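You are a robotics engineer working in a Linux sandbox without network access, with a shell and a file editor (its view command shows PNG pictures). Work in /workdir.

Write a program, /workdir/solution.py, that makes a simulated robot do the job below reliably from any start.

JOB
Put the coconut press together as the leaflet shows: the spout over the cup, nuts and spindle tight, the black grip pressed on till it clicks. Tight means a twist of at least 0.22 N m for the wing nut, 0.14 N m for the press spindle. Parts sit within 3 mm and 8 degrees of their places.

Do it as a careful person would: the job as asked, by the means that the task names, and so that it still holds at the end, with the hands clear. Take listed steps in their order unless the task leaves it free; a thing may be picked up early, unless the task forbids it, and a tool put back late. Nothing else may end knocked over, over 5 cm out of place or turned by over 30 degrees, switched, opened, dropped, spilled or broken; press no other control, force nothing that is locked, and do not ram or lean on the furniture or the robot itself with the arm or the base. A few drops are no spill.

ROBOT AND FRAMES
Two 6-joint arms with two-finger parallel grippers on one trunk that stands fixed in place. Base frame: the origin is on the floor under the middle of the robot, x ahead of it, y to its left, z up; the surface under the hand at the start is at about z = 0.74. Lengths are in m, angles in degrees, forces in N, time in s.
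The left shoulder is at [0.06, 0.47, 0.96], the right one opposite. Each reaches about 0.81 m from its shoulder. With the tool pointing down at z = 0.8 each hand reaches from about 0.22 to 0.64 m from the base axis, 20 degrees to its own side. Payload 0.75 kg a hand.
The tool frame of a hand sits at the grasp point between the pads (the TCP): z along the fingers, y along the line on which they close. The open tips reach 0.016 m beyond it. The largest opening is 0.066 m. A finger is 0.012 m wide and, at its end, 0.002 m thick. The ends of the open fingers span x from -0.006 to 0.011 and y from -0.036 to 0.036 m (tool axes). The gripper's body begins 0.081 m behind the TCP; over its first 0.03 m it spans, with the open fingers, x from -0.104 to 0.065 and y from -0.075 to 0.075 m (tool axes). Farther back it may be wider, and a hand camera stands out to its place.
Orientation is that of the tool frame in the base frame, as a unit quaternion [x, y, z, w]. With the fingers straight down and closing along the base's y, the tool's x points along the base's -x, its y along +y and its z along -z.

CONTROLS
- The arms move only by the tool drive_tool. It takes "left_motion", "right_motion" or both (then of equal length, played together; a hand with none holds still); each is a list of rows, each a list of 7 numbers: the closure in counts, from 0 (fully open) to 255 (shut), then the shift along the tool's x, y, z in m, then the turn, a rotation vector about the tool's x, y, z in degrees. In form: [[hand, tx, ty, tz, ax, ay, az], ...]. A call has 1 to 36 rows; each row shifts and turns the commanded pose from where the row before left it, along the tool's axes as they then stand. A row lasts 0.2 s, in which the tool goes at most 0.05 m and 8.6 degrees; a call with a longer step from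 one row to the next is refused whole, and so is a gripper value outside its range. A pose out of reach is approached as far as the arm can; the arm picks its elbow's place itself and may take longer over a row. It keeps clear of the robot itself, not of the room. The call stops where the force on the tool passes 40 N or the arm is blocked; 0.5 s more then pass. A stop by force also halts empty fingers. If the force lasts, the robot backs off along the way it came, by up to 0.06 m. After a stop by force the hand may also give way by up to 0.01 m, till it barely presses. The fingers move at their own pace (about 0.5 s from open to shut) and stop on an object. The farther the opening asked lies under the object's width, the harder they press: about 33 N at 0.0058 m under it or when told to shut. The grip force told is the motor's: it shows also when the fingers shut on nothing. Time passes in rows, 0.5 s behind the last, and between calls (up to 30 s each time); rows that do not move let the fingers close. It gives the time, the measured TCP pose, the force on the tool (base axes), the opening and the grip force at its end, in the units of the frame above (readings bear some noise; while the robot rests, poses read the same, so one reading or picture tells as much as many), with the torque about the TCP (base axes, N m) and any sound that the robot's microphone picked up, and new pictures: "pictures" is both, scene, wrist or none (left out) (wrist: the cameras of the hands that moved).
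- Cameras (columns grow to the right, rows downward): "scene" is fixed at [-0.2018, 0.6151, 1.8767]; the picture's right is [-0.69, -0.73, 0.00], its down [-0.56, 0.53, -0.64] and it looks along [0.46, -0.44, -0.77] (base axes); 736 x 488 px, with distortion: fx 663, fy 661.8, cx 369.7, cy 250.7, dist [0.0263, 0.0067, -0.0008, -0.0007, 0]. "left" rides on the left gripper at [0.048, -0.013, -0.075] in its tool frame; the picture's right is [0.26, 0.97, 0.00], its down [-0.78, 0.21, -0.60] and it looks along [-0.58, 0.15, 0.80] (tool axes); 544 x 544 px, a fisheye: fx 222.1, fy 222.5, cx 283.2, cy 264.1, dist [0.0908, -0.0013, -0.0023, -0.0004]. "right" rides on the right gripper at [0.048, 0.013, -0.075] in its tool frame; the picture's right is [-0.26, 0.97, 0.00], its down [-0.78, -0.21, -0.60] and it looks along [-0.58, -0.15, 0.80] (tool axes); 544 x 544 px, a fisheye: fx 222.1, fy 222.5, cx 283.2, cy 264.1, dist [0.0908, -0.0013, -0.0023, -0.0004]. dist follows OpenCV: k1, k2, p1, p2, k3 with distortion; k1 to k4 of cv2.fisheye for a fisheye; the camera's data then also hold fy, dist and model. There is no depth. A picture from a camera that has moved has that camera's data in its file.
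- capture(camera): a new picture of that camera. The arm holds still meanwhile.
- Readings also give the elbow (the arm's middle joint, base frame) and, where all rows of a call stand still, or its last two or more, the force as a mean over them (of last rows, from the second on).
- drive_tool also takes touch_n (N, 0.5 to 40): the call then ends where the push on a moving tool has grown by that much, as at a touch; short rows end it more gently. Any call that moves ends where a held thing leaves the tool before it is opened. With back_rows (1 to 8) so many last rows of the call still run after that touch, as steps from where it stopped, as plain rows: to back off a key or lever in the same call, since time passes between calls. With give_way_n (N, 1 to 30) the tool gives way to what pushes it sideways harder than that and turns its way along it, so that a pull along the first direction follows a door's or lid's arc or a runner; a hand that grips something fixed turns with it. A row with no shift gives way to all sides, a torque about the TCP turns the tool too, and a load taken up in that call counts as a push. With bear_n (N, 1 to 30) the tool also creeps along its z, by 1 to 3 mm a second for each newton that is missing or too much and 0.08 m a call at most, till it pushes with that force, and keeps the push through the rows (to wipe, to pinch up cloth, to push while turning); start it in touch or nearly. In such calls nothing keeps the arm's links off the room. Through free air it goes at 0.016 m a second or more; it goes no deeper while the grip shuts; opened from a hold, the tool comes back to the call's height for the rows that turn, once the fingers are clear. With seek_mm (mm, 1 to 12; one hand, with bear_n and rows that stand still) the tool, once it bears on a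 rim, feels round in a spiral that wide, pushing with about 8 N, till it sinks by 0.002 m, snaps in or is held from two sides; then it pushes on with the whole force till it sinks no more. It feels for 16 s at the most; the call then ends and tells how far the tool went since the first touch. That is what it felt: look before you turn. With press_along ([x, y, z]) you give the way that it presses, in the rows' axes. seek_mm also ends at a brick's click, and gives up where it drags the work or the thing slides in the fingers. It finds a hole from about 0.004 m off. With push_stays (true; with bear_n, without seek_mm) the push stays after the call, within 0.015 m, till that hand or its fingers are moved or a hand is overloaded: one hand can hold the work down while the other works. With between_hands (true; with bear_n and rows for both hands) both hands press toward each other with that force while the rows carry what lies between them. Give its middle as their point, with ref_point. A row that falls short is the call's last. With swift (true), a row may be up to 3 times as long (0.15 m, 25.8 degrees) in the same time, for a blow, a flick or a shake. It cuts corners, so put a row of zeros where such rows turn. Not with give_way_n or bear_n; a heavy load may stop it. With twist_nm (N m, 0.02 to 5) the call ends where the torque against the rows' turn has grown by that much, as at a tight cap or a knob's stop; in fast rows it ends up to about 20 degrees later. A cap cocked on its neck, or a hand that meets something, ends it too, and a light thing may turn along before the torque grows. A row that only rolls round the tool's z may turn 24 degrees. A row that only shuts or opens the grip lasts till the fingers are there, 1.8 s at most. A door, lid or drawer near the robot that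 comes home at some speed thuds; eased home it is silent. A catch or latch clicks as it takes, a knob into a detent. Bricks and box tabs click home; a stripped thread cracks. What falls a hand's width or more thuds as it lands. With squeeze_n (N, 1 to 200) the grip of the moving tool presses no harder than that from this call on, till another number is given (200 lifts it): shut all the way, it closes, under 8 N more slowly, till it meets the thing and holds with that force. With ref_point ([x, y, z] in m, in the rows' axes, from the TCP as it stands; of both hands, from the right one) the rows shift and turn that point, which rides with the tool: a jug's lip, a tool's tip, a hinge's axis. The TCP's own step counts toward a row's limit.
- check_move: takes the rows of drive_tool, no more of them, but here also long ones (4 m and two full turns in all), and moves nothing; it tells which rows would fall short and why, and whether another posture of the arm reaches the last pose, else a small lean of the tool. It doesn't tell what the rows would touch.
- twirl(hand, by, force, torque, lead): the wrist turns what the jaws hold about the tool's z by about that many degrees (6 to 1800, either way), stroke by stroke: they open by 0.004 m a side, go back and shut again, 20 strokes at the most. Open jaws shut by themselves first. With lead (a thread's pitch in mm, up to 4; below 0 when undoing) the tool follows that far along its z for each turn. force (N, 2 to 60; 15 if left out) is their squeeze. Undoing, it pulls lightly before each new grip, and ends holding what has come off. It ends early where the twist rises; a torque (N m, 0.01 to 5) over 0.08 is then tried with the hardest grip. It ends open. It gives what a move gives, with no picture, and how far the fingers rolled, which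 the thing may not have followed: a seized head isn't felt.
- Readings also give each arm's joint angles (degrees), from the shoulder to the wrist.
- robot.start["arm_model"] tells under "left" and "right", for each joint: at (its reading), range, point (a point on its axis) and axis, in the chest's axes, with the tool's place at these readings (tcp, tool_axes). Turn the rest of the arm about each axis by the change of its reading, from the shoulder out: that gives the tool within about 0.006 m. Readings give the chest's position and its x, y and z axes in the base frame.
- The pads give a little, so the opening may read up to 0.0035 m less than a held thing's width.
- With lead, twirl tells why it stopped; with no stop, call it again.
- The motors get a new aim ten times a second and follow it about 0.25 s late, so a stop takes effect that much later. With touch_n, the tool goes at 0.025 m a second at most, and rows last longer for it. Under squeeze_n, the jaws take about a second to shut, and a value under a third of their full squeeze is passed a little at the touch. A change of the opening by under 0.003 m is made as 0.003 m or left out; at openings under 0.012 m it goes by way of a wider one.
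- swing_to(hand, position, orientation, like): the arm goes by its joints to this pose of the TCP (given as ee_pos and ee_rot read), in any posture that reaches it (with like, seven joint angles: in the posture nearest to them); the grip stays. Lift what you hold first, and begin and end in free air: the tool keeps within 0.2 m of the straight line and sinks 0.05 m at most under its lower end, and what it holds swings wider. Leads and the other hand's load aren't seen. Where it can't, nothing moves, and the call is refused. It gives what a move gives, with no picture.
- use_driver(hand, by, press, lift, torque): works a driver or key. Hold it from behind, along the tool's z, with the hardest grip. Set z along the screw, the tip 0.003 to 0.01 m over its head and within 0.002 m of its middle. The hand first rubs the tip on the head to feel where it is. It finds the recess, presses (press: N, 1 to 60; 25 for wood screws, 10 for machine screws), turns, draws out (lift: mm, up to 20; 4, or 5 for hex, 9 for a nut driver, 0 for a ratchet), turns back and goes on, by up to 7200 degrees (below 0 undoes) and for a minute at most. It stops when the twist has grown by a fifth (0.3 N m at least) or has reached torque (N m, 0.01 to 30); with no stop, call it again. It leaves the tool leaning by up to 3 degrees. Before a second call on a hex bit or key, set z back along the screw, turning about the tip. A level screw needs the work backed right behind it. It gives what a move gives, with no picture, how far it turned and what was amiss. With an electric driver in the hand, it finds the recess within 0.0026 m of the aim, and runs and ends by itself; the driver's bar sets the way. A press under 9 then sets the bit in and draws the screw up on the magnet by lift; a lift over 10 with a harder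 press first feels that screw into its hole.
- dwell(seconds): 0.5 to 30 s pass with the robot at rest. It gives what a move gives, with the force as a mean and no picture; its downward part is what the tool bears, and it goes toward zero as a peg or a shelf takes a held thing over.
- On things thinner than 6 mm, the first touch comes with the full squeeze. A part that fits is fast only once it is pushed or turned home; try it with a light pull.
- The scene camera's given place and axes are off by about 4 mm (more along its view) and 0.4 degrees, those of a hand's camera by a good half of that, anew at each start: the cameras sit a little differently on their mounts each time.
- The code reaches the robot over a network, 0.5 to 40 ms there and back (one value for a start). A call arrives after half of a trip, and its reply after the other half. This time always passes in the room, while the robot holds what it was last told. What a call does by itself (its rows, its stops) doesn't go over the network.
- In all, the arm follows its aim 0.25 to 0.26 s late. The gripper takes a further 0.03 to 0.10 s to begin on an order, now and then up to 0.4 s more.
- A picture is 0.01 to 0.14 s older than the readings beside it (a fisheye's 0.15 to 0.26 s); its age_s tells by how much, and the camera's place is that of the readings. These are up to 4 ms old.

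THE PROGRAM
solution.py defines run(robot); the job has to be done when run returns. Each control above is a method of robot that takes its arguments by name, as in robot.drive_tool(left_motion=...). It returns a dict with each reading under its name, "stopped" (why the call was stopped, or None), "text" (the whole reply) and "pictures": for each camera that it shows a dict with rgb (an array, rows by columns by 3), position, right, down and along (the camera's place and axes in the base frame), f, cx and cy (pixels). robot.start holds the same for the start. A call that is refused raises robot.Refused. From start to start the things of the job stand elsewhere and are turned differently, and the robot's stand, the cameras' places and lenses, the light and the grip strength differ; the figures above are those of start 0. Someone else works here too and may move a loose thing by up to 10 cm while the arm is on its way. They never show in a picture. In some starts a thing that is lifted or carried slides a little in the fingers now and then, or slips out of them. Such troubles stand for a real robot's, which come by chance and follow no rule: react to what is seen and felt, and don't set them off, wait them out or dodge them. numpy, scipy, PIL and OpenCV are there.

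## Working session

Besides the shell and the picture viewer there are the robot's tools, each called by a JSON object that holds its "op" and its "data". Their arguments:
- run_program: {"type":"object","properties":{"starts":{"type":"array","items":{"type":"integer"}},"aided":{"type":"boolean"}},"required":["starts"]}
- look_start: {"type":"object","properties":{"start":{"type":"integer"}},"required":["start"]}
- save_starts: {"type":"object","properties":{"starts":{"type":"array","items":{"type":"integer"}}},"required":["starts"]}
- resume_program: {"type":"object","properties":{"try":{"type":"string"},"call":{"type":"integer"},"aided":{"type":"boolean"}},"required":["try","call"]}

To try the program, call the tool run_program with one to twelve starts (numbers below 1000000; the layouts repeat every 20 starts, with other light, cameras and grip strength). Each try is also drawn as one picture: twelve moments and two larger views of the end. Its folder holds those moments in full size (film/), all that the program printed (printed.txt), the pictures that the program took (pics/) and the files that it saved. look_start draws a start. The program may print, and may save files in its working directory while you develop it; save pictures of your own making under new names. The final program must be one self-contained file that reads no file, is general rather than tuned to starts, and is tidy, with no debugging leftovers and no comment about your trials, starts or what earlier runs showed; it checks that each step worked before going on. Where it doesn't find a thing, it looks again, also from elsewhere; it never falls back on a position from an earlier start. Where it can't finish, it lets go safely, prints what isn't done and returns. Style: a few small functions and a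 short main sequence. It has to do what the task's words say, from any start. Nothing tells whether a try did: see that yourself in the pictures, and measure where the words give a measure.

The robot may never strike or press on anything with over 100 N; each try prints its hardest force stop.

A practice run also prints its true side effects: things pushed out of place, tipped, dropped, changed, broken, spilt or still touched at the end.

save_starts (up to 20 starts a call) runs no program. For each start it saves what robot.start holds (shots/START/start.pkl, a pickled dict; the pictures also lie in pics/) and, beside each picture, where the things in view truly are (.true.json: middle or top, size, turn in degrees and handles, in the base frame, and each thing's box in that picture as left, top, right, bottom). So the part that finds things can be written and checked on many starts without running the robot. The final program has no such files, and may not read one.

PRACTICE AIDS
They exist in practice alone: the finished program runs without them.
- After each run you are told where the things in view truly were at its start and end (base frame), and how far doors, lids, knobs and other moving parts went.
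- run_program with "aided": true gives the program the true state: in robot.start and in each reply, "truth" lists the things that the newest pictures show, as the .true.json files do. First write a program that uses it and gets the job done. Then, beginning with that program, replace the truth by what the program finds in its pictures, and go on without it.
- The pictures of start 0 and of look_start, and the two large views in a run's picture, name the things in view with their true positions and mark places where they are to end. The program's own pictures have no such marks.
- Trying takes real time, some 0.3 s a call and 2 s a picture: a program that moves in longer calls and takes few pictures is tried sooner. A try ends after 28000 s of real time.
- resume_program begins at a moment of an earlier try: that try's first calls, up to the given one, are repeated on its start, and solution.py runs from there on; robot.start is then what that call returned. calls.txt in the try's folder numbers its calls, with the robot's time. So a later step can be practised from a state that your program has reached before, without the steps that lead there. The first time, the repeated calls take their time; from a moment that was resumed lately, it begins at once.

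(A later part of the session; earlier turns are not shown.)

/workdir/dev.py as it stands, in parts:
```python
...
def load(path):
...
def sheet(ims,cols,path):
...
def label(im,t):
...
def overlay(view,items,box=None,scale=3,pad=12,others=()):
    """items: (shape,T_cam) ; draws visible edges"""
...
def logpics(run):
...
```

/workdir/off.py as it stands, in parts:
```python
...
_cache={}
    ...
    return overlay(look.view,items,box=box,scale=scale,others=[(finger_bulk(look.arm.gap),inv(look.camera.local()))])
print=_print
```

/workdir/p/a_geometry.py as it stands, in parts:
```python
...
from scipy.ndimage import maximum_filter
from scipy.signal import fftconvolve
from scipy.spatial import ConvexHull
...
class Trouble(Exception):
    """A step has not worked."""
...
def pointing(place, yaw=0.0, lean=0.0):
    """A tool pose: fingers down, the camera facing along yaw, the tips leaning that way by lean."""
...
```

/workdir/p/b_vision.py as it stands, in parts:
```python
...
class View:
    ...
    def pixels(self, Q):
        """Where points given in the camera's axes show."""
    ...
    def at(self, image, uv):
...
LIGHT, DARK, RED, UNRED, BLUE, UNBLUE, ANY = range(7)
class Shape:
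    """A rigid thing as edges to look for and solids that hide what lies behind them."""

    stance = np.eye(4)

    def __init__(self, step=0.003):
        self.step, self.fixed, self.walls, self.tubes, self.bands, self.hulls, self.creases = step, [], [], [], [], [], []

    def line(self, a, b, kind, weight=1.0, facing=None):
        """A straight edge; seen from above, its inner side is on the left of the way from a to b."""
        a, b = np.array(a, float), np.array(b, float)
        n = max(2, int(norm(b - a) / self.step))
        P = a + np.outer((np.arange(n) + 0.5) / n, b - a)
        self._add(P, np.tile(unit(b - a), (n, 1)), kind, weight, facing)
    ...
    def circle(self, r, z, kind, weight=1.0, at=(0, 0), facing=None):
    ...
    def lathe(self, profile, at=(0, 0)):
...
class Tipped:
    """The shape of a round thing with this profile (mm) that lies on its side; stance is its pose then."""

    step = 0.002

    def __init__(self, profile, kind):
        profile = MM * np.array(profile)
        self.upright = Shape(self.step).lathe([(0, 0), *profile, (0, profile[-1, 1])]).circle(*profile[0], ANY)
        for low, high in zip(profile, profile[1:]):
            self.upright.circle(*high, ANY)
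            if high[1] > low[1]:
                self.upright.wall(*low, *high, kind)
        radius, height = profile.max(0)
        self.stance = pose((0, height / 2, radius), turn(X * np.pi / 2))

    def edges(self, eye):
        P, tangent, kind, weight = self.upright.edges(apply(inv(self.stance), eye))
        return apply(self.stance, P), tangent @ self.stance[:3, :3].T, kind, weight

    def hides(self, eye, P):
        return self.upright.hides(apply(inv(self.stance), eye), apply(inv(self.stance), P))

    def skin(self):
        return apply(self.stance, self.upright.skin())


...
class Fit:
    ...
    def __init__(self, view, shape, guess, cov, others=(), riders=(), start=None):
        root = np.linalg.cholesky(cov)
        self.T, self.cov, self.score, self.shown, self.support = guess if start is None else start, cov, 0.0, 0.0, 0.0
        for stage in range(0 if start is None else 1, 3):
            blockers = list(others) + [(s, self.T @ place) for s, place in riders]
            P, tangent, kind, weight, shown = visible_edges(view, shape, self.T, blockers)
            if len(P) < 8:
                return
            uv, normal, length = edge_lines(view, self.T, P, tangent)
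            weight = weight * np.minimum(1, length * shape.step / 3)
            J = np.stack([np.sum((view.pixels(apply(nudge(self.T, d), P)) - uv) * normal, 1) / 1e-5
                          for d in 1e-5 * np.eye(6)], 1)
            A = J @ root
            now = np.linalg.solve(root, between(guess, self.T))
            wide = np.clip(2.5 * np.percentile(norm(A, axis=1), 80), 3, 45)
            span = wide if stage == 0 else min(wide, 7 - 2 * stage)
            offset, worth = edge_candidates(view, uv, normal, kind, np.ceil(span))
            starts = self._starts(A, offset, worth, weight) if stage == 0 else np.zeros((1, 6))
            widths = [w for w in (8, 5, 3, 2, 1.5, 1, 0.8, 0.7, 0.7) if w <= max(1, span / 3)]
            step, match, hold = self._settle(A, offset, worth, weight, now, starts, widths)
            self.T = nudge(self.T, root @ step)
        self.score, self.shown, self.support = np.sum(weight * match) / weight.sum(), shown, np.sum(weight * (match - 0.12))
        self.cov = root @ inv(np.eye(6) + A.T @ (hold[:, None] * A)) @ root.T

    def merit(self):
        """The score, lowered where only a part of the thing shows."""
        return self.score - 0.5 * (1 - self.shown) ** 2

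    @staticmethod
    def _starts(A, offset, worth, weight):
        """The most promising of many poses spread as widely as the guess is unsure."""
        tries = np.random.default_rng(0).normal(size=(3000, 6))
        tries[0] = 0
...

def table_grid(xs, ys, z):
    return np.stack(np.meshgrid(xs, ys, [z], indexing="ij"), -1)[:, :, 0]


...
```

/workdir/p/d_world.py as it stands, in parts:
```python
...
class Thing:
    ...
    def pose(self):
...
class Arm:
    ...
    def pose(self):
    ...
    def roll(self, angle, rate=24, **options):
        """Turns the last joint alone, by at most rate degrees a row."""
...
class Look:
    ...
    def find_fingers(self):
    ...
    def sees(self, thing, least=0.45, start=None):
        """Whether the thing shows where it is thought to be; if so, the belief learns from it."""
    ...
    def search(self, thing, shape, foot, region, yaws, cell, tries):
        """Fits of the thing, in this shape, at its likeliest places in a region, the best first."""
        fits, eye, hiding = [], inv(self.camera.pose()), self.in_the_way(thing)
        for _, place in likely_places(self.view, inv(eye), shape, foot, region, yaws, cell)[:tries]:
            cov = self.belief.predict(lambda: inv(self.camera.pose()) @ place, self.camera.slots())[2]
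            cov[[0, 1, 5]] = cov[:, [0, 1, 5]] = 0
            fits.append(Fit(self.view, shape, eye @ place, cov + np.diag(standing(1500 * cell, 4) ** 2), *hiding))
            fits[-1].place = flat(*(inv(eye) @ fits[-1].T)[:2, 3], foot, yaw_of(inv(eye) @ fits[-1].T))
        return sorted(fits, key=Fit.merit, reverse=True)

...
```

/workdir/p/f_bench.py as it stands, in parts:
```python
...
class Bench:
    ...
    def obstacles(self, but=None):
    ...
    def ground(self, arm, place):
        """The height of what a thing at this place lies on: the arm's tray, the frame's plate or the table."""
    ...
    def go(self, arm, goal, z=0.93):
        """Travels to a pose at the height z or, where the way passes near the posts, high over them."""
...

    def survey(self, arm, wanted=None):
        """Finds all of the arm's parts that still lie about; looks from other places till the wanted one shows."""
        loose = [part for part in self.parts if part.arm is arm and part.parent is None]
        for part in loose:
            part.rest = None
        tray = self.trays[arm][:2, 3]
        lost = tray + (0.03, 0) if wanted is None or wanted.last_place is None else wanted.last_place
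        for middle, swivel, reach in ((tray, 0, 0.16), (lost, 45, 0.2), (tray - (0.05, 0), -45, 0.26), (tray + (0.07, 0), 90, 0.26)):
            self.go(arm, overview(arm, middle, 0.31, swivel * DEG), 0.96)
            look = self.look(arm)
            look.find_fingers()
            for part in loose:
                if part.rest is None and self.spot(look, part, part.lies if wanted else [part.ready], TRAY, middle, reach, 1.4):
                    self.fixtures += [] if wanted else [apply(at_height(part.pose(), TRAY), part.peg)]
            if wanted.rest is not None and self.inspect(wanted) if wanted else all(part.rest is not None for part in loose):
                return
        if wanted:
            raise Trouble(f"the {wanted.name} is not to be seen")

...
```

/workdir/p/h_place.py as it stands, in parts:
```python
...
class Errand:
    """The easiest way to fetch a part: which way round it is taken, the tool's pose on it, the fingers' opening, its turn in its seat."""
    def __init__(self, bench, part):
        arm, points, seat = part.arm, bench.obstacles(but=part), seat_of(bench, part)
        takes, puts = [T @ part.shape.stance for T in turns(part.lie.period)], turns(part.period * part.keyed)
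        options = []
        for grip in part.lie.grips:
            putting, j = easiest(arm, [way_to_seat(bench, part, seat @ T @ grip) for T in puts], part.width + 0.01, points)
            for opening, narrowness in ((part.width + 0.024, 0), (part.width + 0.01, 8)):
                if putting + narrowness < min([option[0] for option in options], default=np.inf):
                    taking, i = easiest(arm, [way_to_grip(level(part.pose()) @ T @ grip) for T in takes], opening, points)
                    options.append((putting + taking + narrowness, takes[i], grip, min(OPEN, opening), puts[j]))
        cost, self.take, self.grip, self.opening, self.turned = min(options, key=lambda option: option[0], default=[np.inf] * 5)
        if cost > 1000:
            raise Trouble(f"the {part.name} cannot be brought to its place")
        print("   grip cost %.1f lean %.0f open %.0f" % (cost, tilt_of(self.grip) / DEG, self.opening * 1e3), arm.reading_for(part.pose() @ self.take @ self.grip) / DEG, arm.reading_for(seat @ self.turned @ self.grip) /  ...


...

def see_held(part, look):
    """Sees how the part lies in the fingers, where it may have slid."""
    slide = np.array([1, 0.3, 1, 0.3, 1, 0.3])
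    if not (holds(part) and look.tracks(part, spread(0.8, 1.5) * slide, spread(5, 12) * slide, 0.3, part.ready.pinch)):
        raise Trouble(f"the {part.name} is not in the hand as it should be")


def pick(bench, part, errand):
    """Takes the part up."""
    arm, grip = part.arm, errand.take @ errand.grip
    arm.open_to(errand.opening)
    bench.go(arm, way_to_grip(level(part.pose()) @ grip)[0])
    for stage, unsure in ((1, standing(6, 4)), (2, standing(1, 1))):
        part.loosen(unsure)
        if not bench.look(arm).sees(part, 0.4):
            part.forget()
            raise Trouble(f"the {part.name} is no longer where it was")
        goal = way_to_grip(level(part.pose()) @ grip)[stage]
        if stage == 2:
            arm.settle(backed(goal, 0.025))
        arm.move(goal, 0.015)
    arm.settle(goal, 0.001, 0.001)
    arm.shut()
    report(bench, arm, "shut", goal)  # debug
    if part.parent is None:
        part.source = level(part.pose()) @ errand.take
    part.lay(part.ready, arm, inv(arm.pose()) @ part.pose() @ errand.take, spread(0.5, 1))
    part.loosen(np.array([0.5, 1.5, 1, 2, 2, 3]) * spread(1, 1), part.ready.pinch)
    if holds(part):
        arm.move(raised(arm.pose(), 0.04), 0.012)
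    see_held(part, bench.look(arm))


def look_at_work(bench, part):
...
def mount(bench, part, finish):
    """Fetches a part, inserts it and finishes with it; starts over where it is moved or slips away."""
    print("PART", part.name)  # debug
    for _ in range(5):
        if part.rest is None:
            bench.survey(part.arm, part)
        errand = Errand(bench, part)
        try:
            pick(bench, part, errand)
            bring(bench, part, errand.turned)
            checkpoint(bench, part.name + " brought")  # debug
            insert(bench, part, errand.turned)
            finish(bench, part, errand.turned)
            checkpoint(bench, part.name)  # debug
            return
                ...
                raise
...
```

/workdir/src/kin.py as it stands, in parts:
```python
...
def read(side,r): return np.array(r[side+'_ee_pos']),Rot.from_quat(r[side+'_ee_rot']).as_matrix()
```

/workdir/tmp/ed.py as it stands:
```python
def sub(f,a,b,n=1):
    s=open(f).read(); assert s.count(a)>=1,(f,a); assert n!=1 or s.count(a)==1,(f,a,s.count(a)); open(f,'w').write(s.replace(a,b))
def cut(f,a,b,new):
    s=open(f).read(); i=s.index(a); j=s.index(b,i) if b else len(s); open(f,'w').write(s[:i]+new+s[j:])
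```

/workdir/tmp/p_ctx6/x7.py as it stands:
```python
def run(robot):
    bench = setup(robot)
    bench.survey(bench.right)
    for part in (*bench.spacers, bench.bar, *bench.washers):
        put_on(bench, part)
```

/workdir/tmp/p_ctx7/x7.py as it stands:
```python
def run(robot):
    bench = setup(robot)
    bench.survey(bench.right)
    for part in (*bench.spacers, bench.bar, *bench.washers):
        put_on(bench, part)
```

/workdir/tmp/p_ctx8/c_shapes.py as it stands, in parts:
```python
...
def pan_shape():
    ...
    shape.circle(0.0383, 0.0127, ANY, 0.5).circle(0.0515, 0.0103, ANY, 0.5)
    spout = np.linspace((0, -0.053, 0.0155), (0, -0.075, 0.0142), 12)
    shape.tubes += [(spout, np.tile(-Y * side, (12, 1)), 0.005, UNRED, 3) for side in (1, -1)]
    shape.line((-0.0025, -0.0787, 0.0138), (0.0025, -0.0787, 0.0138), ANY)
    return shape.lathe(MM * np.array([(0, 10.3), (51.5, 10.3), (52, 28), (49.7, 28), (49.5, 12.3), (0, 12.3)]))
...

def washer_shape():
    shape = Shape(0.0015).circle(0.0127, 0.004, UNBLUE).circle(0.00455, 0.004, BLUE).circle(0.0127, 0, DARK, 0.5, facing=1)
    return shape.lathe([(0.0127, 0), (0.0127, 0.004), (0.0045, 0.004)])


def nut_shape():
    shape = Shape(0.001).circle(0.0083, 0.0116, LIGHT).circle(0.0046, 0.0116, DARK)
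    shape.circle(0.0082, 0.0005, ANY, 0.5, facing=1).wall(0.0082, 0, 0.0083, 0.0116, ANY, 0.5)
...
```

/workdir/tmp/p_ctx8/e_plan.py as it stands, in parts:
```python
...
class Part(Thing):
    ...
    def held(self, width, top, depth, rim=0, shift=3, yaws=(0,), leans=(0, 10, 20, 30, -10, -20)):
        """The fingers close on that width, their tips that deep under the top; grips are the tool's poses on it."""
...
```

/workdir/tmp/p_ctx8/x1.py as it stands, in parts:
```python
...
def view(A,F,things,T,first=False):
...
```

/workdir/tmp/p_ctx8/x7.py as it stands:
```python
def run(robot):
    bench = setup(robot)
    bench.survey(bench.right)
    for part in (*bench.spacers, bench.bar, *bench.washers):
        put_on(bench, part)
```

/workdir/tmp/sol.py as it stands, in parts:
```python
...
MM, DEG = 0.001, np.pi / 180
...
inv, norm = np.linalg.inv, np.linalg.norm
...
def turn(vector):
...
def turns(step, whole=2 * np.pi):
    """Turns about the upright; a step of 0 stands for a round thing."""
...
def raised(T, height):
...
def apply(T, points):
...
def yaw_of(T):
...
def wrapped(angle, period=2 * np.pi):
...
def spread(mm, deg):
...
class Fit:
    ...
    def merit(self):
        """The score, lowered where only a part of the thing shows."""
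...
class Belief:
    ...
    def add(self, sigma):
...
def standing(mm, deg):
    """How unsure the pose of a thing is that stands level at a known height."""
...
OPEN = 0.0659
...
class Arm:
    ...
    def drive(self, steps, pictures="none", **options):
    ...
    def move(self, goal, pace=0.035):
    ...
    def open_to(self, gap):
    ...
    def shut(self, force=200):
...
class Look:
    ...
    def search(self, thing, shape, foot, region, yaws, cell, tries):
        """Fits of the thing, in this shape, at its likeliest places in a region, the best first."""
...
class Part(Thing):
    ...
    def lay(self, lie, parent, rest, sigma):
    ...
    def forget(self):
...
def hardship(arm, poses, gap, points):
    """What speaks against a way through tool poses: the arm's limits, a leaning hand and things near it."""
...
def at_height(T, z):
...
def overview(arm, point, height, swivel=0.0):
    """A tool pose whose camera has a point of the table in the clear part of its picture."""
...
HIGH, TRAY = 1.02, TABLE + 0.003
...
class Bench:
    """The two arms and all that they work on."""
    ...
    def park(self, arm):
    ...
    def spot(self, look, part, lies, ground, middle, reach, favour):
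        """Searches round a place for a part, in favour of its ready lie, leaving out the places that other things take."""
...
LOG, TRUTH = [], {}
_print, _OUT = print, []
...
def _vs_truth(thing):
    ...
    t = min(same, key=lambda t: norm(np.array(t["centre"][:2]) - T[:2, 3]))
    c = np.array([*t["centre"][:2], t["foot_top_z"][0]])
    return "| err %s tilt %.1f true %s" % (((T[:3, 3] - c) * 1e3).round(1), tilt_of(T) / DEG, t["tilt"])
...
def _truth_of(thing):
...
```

```bash
cd /workdir
sed -i 's/^print=_print$/_dbg=print\ndef print(*a,**k):\n    if not (a and isinstance(a[0],str) and a[0].startswith("   ")): _print(*a,**k)/' off.py && tail -4 off.py && python3 - <<'E'
exec(open('tmp/ed.py').read())
cut('p/c_shapes.py','def washer_shape','def nut_shape','''def washer_shape():
    shape = Shape(0.0015).circle(0.0127, 0.004, ANY).circle(0.00455, 0.004, ANY)
    shape.circle(0.0127, 0, ANY, facing=1).circle(0.00455, 0, ANY)
    return shape.lathe(MM * np.array([(12.7, 0), (12.7, 4), (4.55, 4), (4.55, 0)]))


''')
sub('p/b_vision.py','''    stance = np.eye(4)

    def __init__(self, step=0.003):''','''    stance, spout = np.eye(4), None

    def __init__(self, step=0.003):''')
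sub('p/b_vision.py','''    step = 0.002

    def __init__(self, profile''','''    step, spout = 0.002, None

    def __init__(self, profile''')
sub('p/c_shapes.py','''    spout = np.linspace((0, -0.053, 0.0155), (0, -0.075, 0.0142), 12)
    shape.tubes += [(spout, np.tile(-Y * side, (12, 1)), 0.005, UNRED, 3) for side in (1, -1)]
''','''    shape.spout = np.linspace((0, -0.053, 0.0155), (0, -0.075, 0.0142), 12)
    shape.tubes += [(shape.spout, np.tile(-Y * side, (12, 1)), 0.005, UNRED, 3) for side in (1, -1)]
''')
sub('p/b_vision.py','''def table_grid(xs''','''def spout_turn(view, shape, T):
    """The turn that lays the spout of a thing at T (camera's axes) on the one streak beside its rim, if there is one."""
    trials = turns(2 * DEG)
    colour = view.at(view.layers, view.pixels(np.array([apply(T @ trial, shape.spout[2:]) for trial in trials])))
    pale = sum(np.roll(colour[..., 0] - colour[..., 1], shift, 0) for shift in (-1, 0, 1)) / 3
    sides = np.array([np.roll(pale, shift, 0) for shift in (-4, 4)])
    streak = np.percentile(np.maximum(pale - sides.max(0), sides.min(0) - pale) / (colour[..., 0] + 40), 35, axis=1)
    rival = np.roll(streak, -streak.argmax())[8:-7].max()
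    return trials[streak.argmax()] if streak.max() > max(0.1, 2 * rival) else None


def table_grid(xs''')
sub('p/d_world.py','''[:tries]:
            cov =''','''[:tries]:
            turned = np.eye(4) if shape.spout is None else spout_turn(self.view, shape, eye @ place)
            if turned is None:
                continue
            place = place @ turned
            cov =''')
E
cat > tmp/sv1.py <<'E'
from off import *
import off,glob
runs=sorted(os.path.basename(os.path.dirname(f)) for f in glob.glob('runs/0[23][46894]_*/log.pkl'))
runs=[r for r in runs if r[:3] in('026','028','029','034')]
for run in runs:
    s,L,P=logpics(run); off._cache.clear(); off._cache[run]=(s,L,P)
    for side,k in (('left',1),('right',6)):
        ns=[n for n in sorted(P) if P[n]['side']==side and 'state' in P[n]]
        cand=[n for n in ns if P[n]['state']['things'][k][1] is None and P[n]['state']['things'][0][1] is not None and (side=='left' or P[n]['state']['things'][1][1] is not None)]
        cand=[n for n in cand if all(t[1] is None for t in P[n]['state']['things'][k:k+5])]
        if not cand: continue
        n=cand[-1] if side=='left' else cand[0]
        b,look=at(run,n); arm=look.arm; look.find_fingers()
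        line='%s %s %d:'%(run[4:],side[0],n)
        for part in [p for p in b.parts if p.arm is arm]:
            ok=b.spot(look,part,[part.ready],TRAY,b.trays[arm][:2,3],0.16,1.4)
            if not ok: line+=' %s MISSING'%part.name; continue
            T=part.pose(); key=part.name.split()[-1]
            t=min([t for t in TRUTH['now'] if key in t['name'] and 'tray' not in t['name']],key=lambda t:norm(np.array(t['centre'][:2])-T[:2,3]))
            d=norm(np.array(t['centre'][:2])-T[:2,3])*1e3; dy=wrapped(yaw_of(T)-t['yaw']*DEG,part.period or 1e-9)/DEG
            line+=' %s %.0f'%(key[:3],d)+('/%.0f'%dy if part.period else '')
        print(line,flush=True)
E
(ulimit -v 3300000; timeout 570 python3 -c "exec(open('tmp/sv1.py').read())" 2>&1 | cut -c1-160)
```

```text
    return overlay(look.view,items,box=box,scale=scale,others=[(finger_bulk(look.arm.gap),inv(look.camera.local()))])
_dbg=print
def print(*a,**k):
    if not (a and isinstance(a[0],str) and a[0].startswith("   ")): _print(*a,**k)
start27 l 130: pan 17/-0 bas 4 plu 4 str 4 cup 3
start27 r 318: bar 5/-0 gri 3/-1 spi 4 spa 4 spa 4 was 4 was 3 nut 4/-0 nut 3/-0
start28 l 129: pan 15/-1 bas 3 plu 2 str 2 cup 3
start28 r 329: bar 3/0 gri 3/0 spi 4 spa 3 spa 3 was 3 was 3 nut 3/-0 nut 3/1
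start29 l 180: pan 11/0 bas 3 plu 4 str 3 cup 3
start29 r 361: bar 2/0 gri 2/0 spi 2 spa 2 spa 1 was 1 was 1 nut 1/0 nut 1/0
start30 l 62: pan 17/-0 bas 5 plu 6 str 5 cup 5
start30 r 247: bar 5/-0 gri 6/-0 spi 7 spa 6 spa 5 was 6 was 6 nut 6/1 nut 6/0
start31 l 50: drip pan MISSING bas 2 plu 2 str 1 cup 1
start31 r 272: bar 6/0 gri 7/0 spi 5 spa 7 spa 7 was 5 was 5 nut 6/-0 nut 6/-1
start32 l 129: pan 12/-1 bas 4 plu 5 str 4 cup 5
start32 r 326: bar 2/1 gri 3/0 spi 2 spa 2 spa 2 was 2 was 2 nut 2/0 nut 2/-0
start33 l 79: pan 4/1 bas 10 plu 9 str 10 cup 10
start33 r 270: bar 10/-0 gri 10/-0 spi 10 spa 10 spa 10 was 10 was 10 nut 10/0 nut 10/0
start34 l 61: pan 16/-2 bas 8 plu 5 str 5 cup 5
start34 r 258: bar 10/-1 gri 8/-0 spi 10 spa 9 spa 9 was 8 was 7 nut 7/-1 nut 7/-1
start35 l 110: pan 6/0 bas 7 plu 8 str 7 cup 7
start35 r 347: bar 5/0 gri 5/0 spi 4 spa 6 spa 5 was 5 was 6 nut 5/0 nut 6/11
start36 l 79: pan 26/-2 bas 14 plu 12 str 13 cup 11
start36 r 310: bar 8/-1 gri 5/-1 spi 8 spa 7 spa 7 was 7 was 6 nut 5/-1 nut 5/-1
start37 l 75: pan 18/-1 bas 5 plu 4 str 5 cup 4
start37 r 265: bar 3/-0 gri 2/-0 spi 2 spa 4 spa 3 was 2 was 3 nut 2/-1 nut 3/-1
start38 l 99: pan 12/-1 bas 2 plu 2 str 1 cup 2
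start38 r 290: bar 5/-1 gri 4/-1 spi 4 spa 5 spa 5 was 5 was 4 nut 4/1 nut 4/-0
start39 l 153: pan 15/-0 bas 2 plu 3 str 119 cup 116
start39 r 348: bar 2/-0 gri 2/-0 spi 2 spa 2 spa 2 was 1 was 1 nut 2/-0 nut 2/-0
start60 l 62: pan 10/-1 bas 7 plu 6 str 7 cup 7
start60 r 272: bar 8/-1 gri 7/-1 spi 7 spa 6 spa 7 was 6 was 6 nut 6/-2 nut 6/-1
start63 l 63: pan 18/-1 bas 8 plu 7 str 7 cup 7
start63 r 279: bar 8/-1 gri 5/-1 spi 7 spa 7 spa 7 was 6 was 7 nut 6/-1 nut 5/-0
start64 l 139: pan 5/0 bas 16 plu 15 str 16 cup 17
start64 r 364: bar 11/0 gri 8/0 spi 9 spa 11 spa 10 was 11 was 10 nut 9/1 nut 10/0
start70 l 67: pan 24/-1 bas 11 plu 11 str 12 cup 11
start71 l 65: pan 16/-0 bas 5 plu 5 str 4 cup 4
start71 r 283: bar 6/0 gri 6/0 spi 6 spa 6 spa 6 was 5 was 6 nut 5/0 nut 5/0
start72 l 140: pan 10/-0 bas 4 plu 4 str 3 cup 4
start72 r 339: bar 3/1 gri 3/0 spi 3 spa 3 spa 3 was 3 was 3 nut 2/1 nut 3/1
start73 l 79: pan 5/-0 bas 9 plu 8 str 9 cup 9
start73 r 270: bar 9/-0 gri 10/-0 spi 10 spa 9 spa 9 was 9 was 9 nut 10/0 nut 9/-0
```

```bash
cd /workdir && cat > tmp/mksurvey.py <<'E'
from off import *
import off,glob
runs=sorted(os.path.basename(os.path.dirname(f)) for f in glob.glob('runs/0[23][46894]_*/log.pkl'))
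runs=[r for r in runs if r[:3] in('024','026','028','029','034')]
OUT=[]
for run in runs:
    s,L,P=logpics(run)
    for side,k in (('left',1),('right',6)):
        ns=[n for n in sorted(P) if P[n]['side']==side and 'state' in P[n]]
        cand=[n for n in ns if P[n]['state']['things'][k][1] is None and P[n]['state']['things'][0][1] is not None and (side=='left' or P[n]['state']['things'][1][1] is not None)]
        cand=[n for n in cand if all(t[1] is None for t in P[n]['state']['things'][k:k+5])]
        if cand:
            n=cand[-1] if side=='left' else cand[0]; OUT.append((run,side,n,(s,None,{n:P[n]})))
pickle.dump(OUT,open('tmp/surveys.pkl','wb')); print(len(OUT))
E
(ulimit -v 3300000; timeout 570 python3 -c "exec(open('tmp/mksurvey.py').read())")
cat > tmp/sv2.py <<'E'
from off import *
import off
ims=[]
for run,side,n,c in pickle.load(open('tmp/surveys.pkl','rb')):
    if side!='left': continue
    off._cache[run]=c; b,look=at(run,n); look.find_fingers(); m=b.trays[b.left][:2,3]
    region=[(m[0]-.16,m[0]+.16),(m[1]-.13,m[1]+.13)]; line=run[4:].ljust(8)
    for part in (b.pan,b.basket,b.strainer,b.cup):
        fits=look.search(part,part.ready.shape,TRAY,region,np.arange(0,part.period or .1,10*DEG),0.0015,6)
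        line+=' |'+part.name[-3:]
        for key in (['pan'] if part is b.pan else ['basket'] if part is b.basket else ['strainer','cup']):
            t=[t for t in TRUTH['now'] if key in t['name'] and 'tray' not in t['name']][0]
            f=[f for f in fits if norm(f.place[:2,3]-t['centre'][:2])<0.03]
            line+=' @%s %.2f %3.0f'%(key[:3],f[0].merit(),f[0].support) if f else ' @%s   --    '%key[:3]
            if f and ((run[-2:]=='39' and part is not b.basket and part is not b.pan) or (run[-2:] in('31','72') and part is b.pan)): ims.append(label(overlay(look.view,[(part.shape if part.rest is not None else part.ready.shape,f[0].T)],scale=420),run[-2:]+part.name))
    print(line,flush=True)
sheet(ims,3,'tmp/a.png')
E
(ulimit -v 3300000; timeout 570 python3 -c "exec(open('tmp/sv2.py').read())" 2>&1 | cut -c1-160)
```

```text
47
start1   |pan @pan 0.55 105 |ket @bas 0.64  75 |ner @str 0.73  83 @cup 0.38  35 |cup @str 0.74  74 @cup 0.59  56
start2   |pan @pan 0.53 105 |ket @bas 0.56  62 |ner @str 0.68  79 @cup 0.54  54 |cup @str 0.74  76 @cup 0.80  80
start5   |pan @pan 0.58 121 |ket @bas 0.65  77 |ner @str 0.74  81 @cup 0.45  43 |cup @str 0.79  77 @cup 0.71  69
start6   |pan @pan 0.63 138 |ket @bas 0.73  92 |ner @str 0.68  63 @cup 0.63  68 |cup @str 0.73  60 @cup 0.87  91
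start27  |pan @pan 0.60 126 |ket @bas 0.69  70 |ner @str 0.78  92 @cup 0.65  68 |cup @str 0.80  83 @cup 0.89  90
start28  |pan @pan 0.59 122 |ket @bas 0.70  80 |ner @str 0.77  96 @cup 0.56  56 |cup @str 0.84  92 @cup 0.80  78
start29  |pan @pan 0.49  97 |ket @bas 0.56  58 |ner @str 0.62  70 @cup 0.39  36 |cup @str 0.66  67 @cup 0.64  61
start30  |pan @pan 0.59 119 |ket @bas 0.72  75 |ner @str 0.73  81 @cup 0.49  38 |cup @str 0.73  73 @cup 0.79  60
start31  |pan @pan 0.42  78 |ket @bas 0.47  53 |ner @str 0.52  55 @cup 0.38  35 |cup @str 0.54  52 @cup 0.60  57
start32  |pan @pan 0.54 109 |ket @bas 0.61  75 |ner @str 0.72  75 @cup 0.55  58 |cup @str 0.73  67 @cup 0.82  83
start33  |pan @pan 0.45  90 |ket @bas 0.46  45 |ner @str 0.48  38 @cup 0.40  36 |cup @str 0.56  41 @cup 0.57  52
start34  |pan @pan 0.53 107 |ket @bas 0.57  51 |ner @str 0.72  83 @cup 0.54  54 |cup @str 0.77  80 @cup 0.78  77
start35  |pan @pan 0.58 124 |ket @bas 0.63  69 |ner @str 0.63  55 @cup 0.50  38 |cup @str 0.73  58 @cup 0.79  59
start36  |pan @pan 0.63 127 |ket @bas 0.67  76 |ner @str 0.72  84 @cup 0.57  61 |cup @str 0.75  77 @cup 0.82  83
start37  |pan @pan 0.62 127 |ket @bas 0.76  97 |ner @str 0.75  88 @cup 0.63  69 |cup @str 0.77  79 @cup 0.88  91
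start38  |pan @pan 0.59 125 |ket @bas 0.63  65 |ner @str 0.77  91 @cup 0.48  48 |cup @str 0.76  80 @cup 0.70  70
start39  |pan @pan 0.61 129 |ket @bas 0.71  88 |ner @str 0.62  48 @cup 0.56  52 |cup @str 0.71  51 @cup 0.85  74
start60  |pan @pan 0.51 100 |ket @bas 0.59  66 |ner @str 0.67  76 @cup 0.41  38 |cup @str 0.70  72 @cup 0.63  61
start63  |pan @pan 0.62 129 |ket @bas 0.73  77 |ner @str 0.78  92 @cup 0.68  75 |cup @str 0.74  76 @cup 0.92  97
start64  |pan @pan 0.48 101 |ket @bas 0.52  58 |ner @str 0.51  44 @cup 0.40  40 |cup @str 0.52  39 @cup 0.61  61
start70  |pan @pan 0.61 121 |ket @bas 0.68  68 |ner @str 0.70  78 @cup 0.57  58 |cup @str 0.74  73 @cup 0.82  80
start71  |pan @pan 0.64 134 |ket @bas 0.75  93 |ner @str 0.79  92 @cup 0.57  60 |cup @str 0.78  80 @cup 0.84  84
start72  |pan @pan 0.51 104 |ket @bas 0.57  70 |ner @str 0.65  57 @cup 0.42  41 |cup @str 0.71  55 @cup 0.66  64
start73  |pan @pan 0.67 147 |ket @bas 0.68  69 |ner @str 0.77  78 @cup 0.52  50 |cup @str 0.79  71 @cup 0.74  70
```

View /workdir/tmp/a.png

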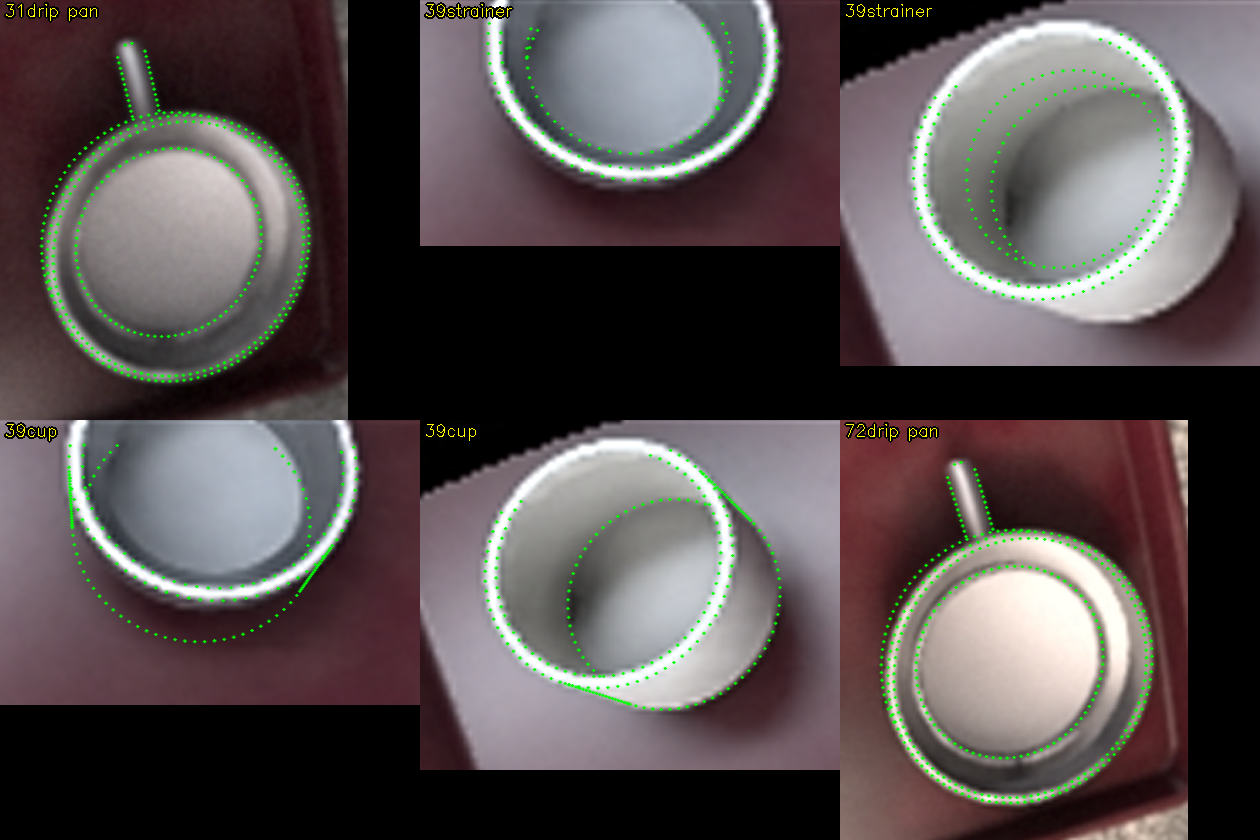

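```bash
cd /workdir && grep -n "merit" tmp/p_ctx8/f_bench.py; cat tmp/fall1.py
```

```text
64:            if fit.merit() > 0.48:
123:            print("     spot", part.name, fit.place[:2, 3] * 1e3, "%.2f" % fit.merit(), free)  # debug
124:            if fit.merit() > 0.42 and free:
from off import *
import off,time
np.set_printoptions(suppress=True,precision=1)
def test(run,n,names,close=False):
    b,look=at(run,n); arm=look.arm
    print('==',run,n,[(t['name'][-6:],t['centre'],t['tilt']) for t in off.TRUTH['now'] if any(k in t['name'] for k in names) and 'tray' not in t['name']])
    parts=[p for p in b.parts if any(k in p.name for k in names)]
    for p in b.parts: p.rest=None
    off._OUT.clear(); t=time.time()
    for p in parts: b.spot(look,p,p.lies,TRAY,b.trays[arm][:2,3],0.16,0.1)
    print('\n'.join(off._OUT), '%.1fs'%(time.time()-t))
    return ov(look,[p for p in parts if p.rest is not None],scale=500)
ims=[]
s,L,P=logpics('029_start70')
ims.append(test('029_start70',201,['basket']))
ims.append(test('029_start70',203,['basket']))
off._cache.clear()
for n in (215,218): ims.append(test('030_start4',n,['spacer','spindle','washer']))
off._cache.clear()
for n in (210,213): ims.append(test('030_start10',n,['spacer','spindle','washer']))
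sheet(ims,3,'tmp/a.png')
```

```bash
cd /workdir && python3 - <<'E'
exec(open('tmp/ed.py').read())
sub('p/a_geometry.py','from scipy.signal','from scipy.optimize import linear_sum_assignment\nfrom scipy.signal')
sub('p/b_vision.py','self.T, self.cov, self.score, self.shown, self.support = guess if start is None else start, cov, 0.0, 0.0, 0.0',
 'self.T, self.cov = guess if start is None else start, cov\n        self.score = self.shown = self.size = 0.0')
sub('p/b_vision.py','self.score, self.shown, self.support = np.sum(weight * match) / weight.sum(), shown, np.sum(weight * (match - 0.12))',
 'self.score, self.shown, self.size = np.sum(weight * match) / weight.sum(), shown, weight.sum() / shown')
sub('p/b_vision.py','''        return self.score - 0.5 * (1 - self.shown) ** 2
''','''        return self.score - 0.5 * (1 - self.shown) ** 2

    def support(self):
        """The merit, counting the more the more edges the shape has in the picture."""
        return (self.merit() - 0.12) * self.size
''')
cut('p/f_bench.py','    def survey(self',None,'''    def sweep(self, arm, lost, fallen):
        """Searches anew for the arm's loose parts, from one place after another; yields them after each look."""
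        loose, tray = [part for part in self.parts if part.arm is arm and part.parent is None], self.trays[arm][:2, 3]
        for part in loose:
            part.rest = None
        lost = tray + (0.03, 0) if lost is None else lost
        for middle, swivel, reach in ((tray, 0, 0.16), (lost, 45, 0.2), (tray - (0.05, 0), -45, 0.26), (tray + (0.07, 0), 90, 0.26)):
            self.go(arm, overview(arm, middle, 0.31, swivel * DEG), 0.96)
            look = self.look(arm)
            look.find_fingers()
            self.spot(look, [part for part in loose if part.rest is None], TRAY, middle, reach, fallen)
            yield loose

    def survey(self, arm):
        """Finds the parts that lie ready on the arm's tray, and with them the pegs that they stand on."""
        for loose in self.sweep(arm, None, 0):
            found = [part for part in loose if part.rest is not None]
            if len(found) == len(loose):
                break
        self.fixtures += [apply(at_height(part.pose(), TRAY), part.peg) for part in found]

    def seek(self, part):
        """Finds a part that has been moved or has fallen."""
        if not any(part.rest is not None and self.inspect(part) for _ in self.sweep(part.arm, part.last_place, 0.7)):
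            raise Trouble(f"the {part.name} is not to be seen")

    def inspect(self, part):
        """Sees from near by how a part lies; if it is tipped, the view is on one of its ends."""
        arm, place, points = part.arm, part.pose(), self.obstacles()
        views = [place @ pointing(Z * 0.02, yaw * DEG, 35 * DEG) @ pose((-0.048, 0, 0.075 - distance))
                 for distance in (0.2, 0.26) for yaw in (90, -90)]
        free = [T for T in views if hardship(arm, [at_height(T, 0.96), T], arm.gap, points) < 20]
        self.go(arm, (free + [overview(arm, place[:2, 3], 0.31)])[0], 0.96)
        part.rest = None
        self.spot(self.look(arm), [part], self.ground(arm, place), place[:2, 3], 0.05, 1)
        return part.rest is not None

    def is_free(self, place):
        known = [thing for thing in [self.frame] + self.parts if thing.rest is not None]
        return all(norm(apply(thing.pose(), thing.skin)[:, :2] - place[:2, 3], axis=1).min() > 0.009 for thing in known)

    def sightings(self, look, part, ground, region, fallen):
        """The worth, lie and pose of all that may be the part; fallen is what a lie other than the ready one counts."""
        step = 3 * DEG if part.radius > 0.08 else 10 * DEG
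        for lie in part.lies if fallen else [part.ready]:
            for fit in look.search(part, lie.shape, ground + lie.foot, region, np.arange(0, lie.period or step, step), 0.0015, 6):
                if fit.merit() > 0.35: print("     spot", part.name, part.lies.index(lie), fit.place[:2, 3] * 1e3, "%.0f %.2f %.1f" % (yaw_of(fit.place) / DEG, fit.merit(), fit.support()), self.is_free(fit.place))  # debug
                if fit.merit() > 0.4 and self.is_free(fit.place):
                    yield fit.support() * (1 if lie is part.ready else fallen), lie, fit.place

    def spot(self, look, parts, ground, middle, reach, fallen):
        """Searches round a place for parts, and shares the sites that show out among them, as some look alike."""
        region = [(middle[0] - reach, middle[0] + reach), (middle[1] + 0.03 - reach, middle[1] - 0.03 + reach)]
        sites, best = [], {}
        for row, part in enumerate(parts):
            for sighting in sorted(self.sightings(look, part, ground, region, fallen), key=lambda sighting: -sighting[0]):
                sites.append(sighting[2][:2, 3])
                best.setdefault((row, np.argmax(norm(sites - sites[-1], axis=1) < 0.02)), sighting)
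        worth = np.zeros((len(parts), len(sites)))
        for index, sighting in best.items():
            worth[index] = sighting[0]
        for index in zip(*linear_sum_assignment(worth, maximize=True)):
            if index in best and self.is_free(best[index][2]):
                parts[index[0]].lay(best[index][1], None, best[index][2], standing(6, 6))
''')
sub('p/h_place.py','bench.survey(part.arm, part)','bench.seek(part)')
E
cat > tmp/sv1.py <<'E'
from off import *
import off,time
for run,side,n,c in pickle.load(open('tmp/surveys.pkl','rb')):
    off._cache[run]=c; b,look=at(run,n); arm=look.arm; look.find_fingers(); t0=time.time()
    line='%s %s %d:'%(run[4:],side[0],n); parts=[p for p in b.parts if p.arm is arm]
    b.spot(look,parts,TRAY,b.trays[arm][:2,3],0.16,FALLEN); used=[]
    for part in parts:
        if part.rest is None: line+=' %s MISSING'%part.name; continue
        T=part.pose(); key=part.name.split()[-1]
        t=min([t for t in TRUTH['now'] if key in t['name'] and 'tray' not in t['name']],key=lambda t:norm(np.array(t['centre'][:2])-T[:2,3]))
        d=norm(np.array(t['centre'][:2])-T[:2,3])*1e3; dy=wrapped(yaw_of(T)-t['yaw']*DEG,part.period or 1e-9)/DEG
        if d>30 or abs(dy)>4 or t in used or part.lie is not part.ready: line+=' %s %.0f/%.0f lie %d'%(key[:3],d,dy,part.lies.index(part.lie))
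        used.append(t)
    print(line,'%.0fs'%(time.time()-t0),end=' ; ',flush=True); off._OUT.clear()
E
(ulimit -v 3300000; timeout 570 python3 -c "FALLEN=0;exec(open('tmp/sv1.py').read())" 2>&1 | cut -c1-3000)
```

```text
start1 l 49: 2s ; start1 r 245: 3s ; start2 l 132: 2s ; start2 r 334: 3s ; start5 l 93: 2s ; start5 r 309: 3s ; start6 l 46: 2s ; start6 r 226: 3s ; start27 l 130: 2s ; start27 r 318: 3s ; start28 l 129: 2s ; start28 r 329: 3s ; start29 l 180: 2s ; start29 r 361: 3s ; start30 l 62: 2s ; start30 r 247: 3s ; start31 l 50: 2s ; start31 r 272: 3s ; start32 l 129: 2s ; start32 r 326: 3s ; start33 l 79: 2s ; start33 r 270: 3s ; start34 l 61: 2s ; start34 r 258: 3s ; start35 l 110: 2s ; start35 r 347: nut 6/11 lie 0 3s ; start36 l 79: 2s ; start36 r 310: 3s ; start37 l 75: 2s ; start37 r 265: 3s ; start38 l 99: 2s ; start38 r 290: 3s ; start39 l 153: 2s ; start39 r 348: 2s ; start60 l 62: 2s ; start60 r 272: 3s ; start63 l 63: 2s ; start63 r 279: 3s ; start64 l 139: 2s ; start64 r 364: 3s ; start70 l 67: 2s ; start71 l 65: 2s ; start71 r 283: 3s ; start72 l 140: 2s ; start72 r 339: 3s ; start73 l 79: 2s ; start73 r 270: 3s ; 
```

```bash
cd /workdir; (ulimit -v 3300000; timeout 570 python3 -c "FALLEN=0.7;exec(open('tmp/sv1.py').read())" 2>&1 | sed 's/start[0-9]* [lr] [0-9]*: [0-9]*s ; //g' | cut -c1-2000) &
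cd /workdir; cat > tmp/fall2.py <<'E'
from off import *
import off,time
np.set_printoptions(suppress=True,precision=1)
def test(run,n,fallen):
    b,look=at(run,n); arm=look.arm
    parts=[p for p in b.parts if p.arm is arm and p.parent is None]
    for p in parts: p.rest=None
    t=time.time(); b.spot(look,parts,TRAY,b.trays[arm][:2,3],0.16,fallen); line='%s %d:'%(run,n)
    for part in parts:
        key=part.name.split()[-1]; ts=[t for t in TRUTH['now'] if key in t['name'] and 'tray' not in t['name']]
        if part.rest is None: line+=' %s MISSING(%d)'%(key,len(ts)); continue
        T=part.pose(); t=min(ts,key=lambda t:norm(np.array(t['centre'][:2])-T[:2,3]))
        line+=' %s d%.0f lie%d/tilt%d/z%.0f'%(key[:4],norm(np.array(t['centre'][:2])-T[:2,3])*1e3,part.lies.index(part.lie),t['tilt'],(t['foot_top_z'][0]-TRAY)*1e3)
    print(line,flush=True)
for n in (201,203): test('029_start70',n,0.7)
for run in ('030_start0','030_start3','030_start4','030_start10'):
    off._cache.clear(); s,L,P=logpics(run); off._cache[run]=(s,L,P)
    ns=[int(l.split()[1]) for l in open(f'runs/{run}/debug.txt') if l.startswith('JUDGE') and l.split()[1].isdigit() and ('spacer' in l or 'spindle' in l)]
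    for n in ns[-1:]: test(run,n,0.7)
E
(ulimit -v 3300000; timeout 570 python3 -c "exec(open('tmp/fall2.py').read())" 2>&1 | cut -c1-400); wait
```

```text
029_start70 201: bask d5 lie1/tilt90/z-11 plun d5 lie0/tilt0/z0
029_start70 203: bask d6 lie1/tilt90/z-11 plun d6 lie0/tilt0/z0
030_start0 200: bar d9 lie0/tilt0/z0 grip d8 lie0/tilt0/z0 spin d8 lie0/tilt0/z3 spac d9 lie1/tilt90/z-3 spac d10 lie0/tilt0/z0 wash d10 lie0/tilt0/z12 wash d9 lie0/tilt180/z0 nut d10 lie0/tilt0/z0 nut d9 lie0/tilt0/z0
030_start3 228: bar d9 lie0/tilt0/z0 grip d6 lie0/tilt0/z0 spin d8 lie0/tilt0/z3 spac d7 lie1/tilt90/z-3 spac d6 lie0/tilt0/z0 wash d10 lie0/tilt180/z0 wash d6 lie0/tilt180/z0 nut d5 lie0/tilt0/z0 nut d4 lie0/tilt0/z0
030_start4 215: bar d8 lie0/tilt0/z0 grip d6 lie0/tilt0/z0 spin d7 lie1/tilt90/z-2 spac d8 lie1/tilt90/z-2 spac d8 lie1/tilt90/z-4 wash d7 lie0/tilt0/z12 wash d6 lie0/tilt180/z0 nut d7 lie0/tilt0/z0 nut d7 lie0/tilt0/z0
030_start10 210: bar d11 lie0/tilt0/z0 grip d10 lie0/tilt0/z0 spin d11 lie1/tilt90/z-4 spac d11 lie0/tilt0/z0 spac d10 lie1/tilt90/z-4 wash d13 lie0/tilt180/z0 wash d13 lie0/tilt0/z0 nut d10 lie0/tilt0/z0 nut d11 lie0/tilt0/z0
start35 r 347: nut 6/11 lie 0 4s ; 
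```

```bash
cd /workdir && python3 - <<'E'
exec(open('tmp/ed.py').read())
sub('p/h_place.py','def see_held(part, look):','def see_held(part, look, least=0.3):')
sub('p/h_place.py','spread(5, 12) * slide, 0.3, part.ready.pinch)','spread(5, 12) * slide, least, part.ready.pinch)')
sub('p/h_place.py','''    see_held(part, bench.look(arm))

''','''    see_held(part, bench.look(arm), 0.2)

''')
sub('p/h_place.py','''        if cost > 1000:
            raise Trouble(f"the {part.name} cannot''','''        if cost > 1000:
            part.forget()
            raise Trouble(f"the {part.name} cannot''')
sub('p/h_place.py','''        errand = Errand(bench, part)
        try:
''','''        try:
            errand = Errand(bench, part)
''')
E
cat > p/x16.py <<'E'
from i_screw import *


_bring, _dropped = bring, set()


def bring(bench, part, turned):
    if id(part) not in _dropped:
        _dropped.add(id(part))
        arm, rng = part.arm, np.random.default_rng(SPY.n)
        arm.move(raised(arm.pose(), rng.uniform(0, 0.02)) @ pose(rng.normal(size=3) * [0.005, 0.005, 0], turn(Y * rng.uniform(-8, 8) * DEG)))
        arm.open_to(min(OPEN, part.width + 0.005))
        arm.drive([np.zeros(6)] * 4)
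        arm.shut()
        bench.look(arm)
        print("JUDGE dropped", SPY.n, part.name, _truth_of(part))
    _bring(bench, part, turned)


def run(robot):
    bench = Bench(robot)
    bench.park(bench.left)
    bench.survey(bench.right)
    for part in (*bench.spacers, bench.bar, *bench.washers):
        mount(bench, part, let_go)
    mount(bench, bench.spindle, screw_tight)
E
grep CHECKPOINT runs/034_start71/debug.txt | grep plunger; grep CHECKPOINT runs/034_start73/debug.txt | grep plunger
```

```text
CHECKPOINT plunger brought 260 t=424
CHECKPOINT plunger 279 t=451
CHECKPOINT plunger brought 238 t=412
CHECKPOINT plunger 266 t=451
```

```bash
cd /workdir && python3 build.py p/x16.py ck=runs/034_start71/ck_279.pkl
```

```text
1850 lines
```

{"op": "resume_program", "data": {"try": "034_start71", "call": 279, "aided": true}}

```text
start 71: the program ran to its end; ended at 1310 s after 443 calls; force stops 0; side effects: none; picture: runs/035_start71/film.png
truly, at the start (base frame, m): press frame middle [0.493, -0.069, 0.842], turned 110.0 degrees; milk cup middle [0.337, 0.193, 0.764], turned -86.0 degrees; milk strainer middle [0.34, 0.309, 0.755], turned -86.0 degrees; drip pan middle [0.506, 0.321, 0.757], turned -86.0 degrees; press basket middle [0.542, 0.199, 0.778], turned -86.0 degrees; plunger middle [0.44, 0.197, 0.762], turned -86.0 degrees; post spacer middle [0.501, -0.287, 0.763], turned -91.0 degrees; post spacer middle [0.5, -0.342, 0.763], turned -91.0 degrees; cross bar middle [0.575, -0.374, 0.75], turned -91.0 degrees; thick washer middle [0.431, -0.286, 0.757], turned -91.0 degrees; thick washer middle [0.43, -0.341, 0.757], turned -91.0 degrees; wing nut middle [0.356, -0.29, 0.754], turned -91.0 degrees; wing nut middle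 [0.355, -0.362, 0.754], turned -91.0 degrees; press spindle middle [0.499, -0.432, 0.776], turned -91.0 degrees; star grip middle [0.404, -0.441, 0.757], turned -91.0 degrees; fittings tray middle [0.465, -0.372, 0.755], turned -91.0 degrees
truly, at the end (base frame, m): press frame middle [0.338, -0.039, 0.842], turned 164.0 degrees; milk cup middle [0.354, 0.011, 0.773], turned -146.0 degrees; milk strainer middle [0.353, 0.011, 0.792], turned -72.0 degrees; drip pan middle [0.333, -0.056, 0.819], turned 164.0 degrees; press basket middle [0.329, -0.068, 0.85], turned -87.0 degrees; plunger middle [0.329, -0.068, 0.882], turned 47.0 degrees; post spacer middle [0.402, -0.089, 0.895], turned -156.0 degrees; post spacer middle [0.258, -0.047, 0.895], turned -20.0 degrees; cross bar middle [0.33, -0.067, 0.922], turned 164.0 degrees; thick washer middle [0.257, -0.047, 0.931], turned -8.0 degrees; thick washer middle [0.402, -0.089, 0.931], turned -47.0 degrees; wing nut middle [0.356, -0.289, 0.754], turned -91.0 degrees; wing nut middle [0.355, -0.361, 0.754], turned -91.0 degrees; press spindle middle [0.608, -0.325, 0.758], turned -168.0 degrees; star grip middle [0.403, -0.439, 0.757], turned -91.0 degrees; basket tray middle [0.438, 0.265, 0.748], turned -86.0 degrees
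JUDGE dropped 301 spacer ('TRUE', [0.537, -0.271, 0.753], -66.0, 90, [0.74, 0.766])
Starting over: the spacer is not in the hand as it should be
JUDGE dropped 376 spacer ('TRUE', [0.495, -0.372, 0.753], -10.0, 90, [0.742, 0.764])
Starting over: the spacer is not in the hand as it should be
JUDGE dropped 458 cross bar ('TRUE', [0.576, -0.368, 0.75], -91.0, 0, [0.743, 0.757])
Starting over: the cross bar is not in the hand as it should be
JUDGE dropped 526 washer ('TRUE', [0.418, -0.304, 0.745], -88.0, 0, [0.743, 0.747])
Starting over: the washer is not in the hand as it should be
Starting over: the washer is not in the hand as it should be
JUDGE dropped 611 washer ('TRUE', [0.42, -0.31, 0.745], -83.0, 0, [0.743, 0.747])
Starting over: the washer is not in the hand as it should be
JUDGE dropped 678 spindle ('TRUE', [0.608, -0.325, 0.758], -168.0, 90, [0.738, 0.778])
Starting over: the spindle is not in the hand as it should be
Starting over: the spindle cannot be brought to its place
Starting over: the spindle cannot be brought to its place
Starting over: the spindle cannot be brought to its place
Starting over: the spindle cannot be brought to its place
ecent call last):
  File "solution.py", line 1831, in run
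    _plain_run(SPY)
    ~~~~~~~~~~^^^^^
  File "solution.py", line 1695, in run
    mount(bench, bench.spindle, screw_tight)
    ~~~~~^^^^^^^^^^^^^^^^^^^^^^^^^^^^^^^^^^^
  File "solution.py", line 1584, in mount
    raise Trouble(f"the {part.name} could not be put in its place")
<run_path>.Trouble: the spindle could not be put in its place

calls 722 cpu 70
```

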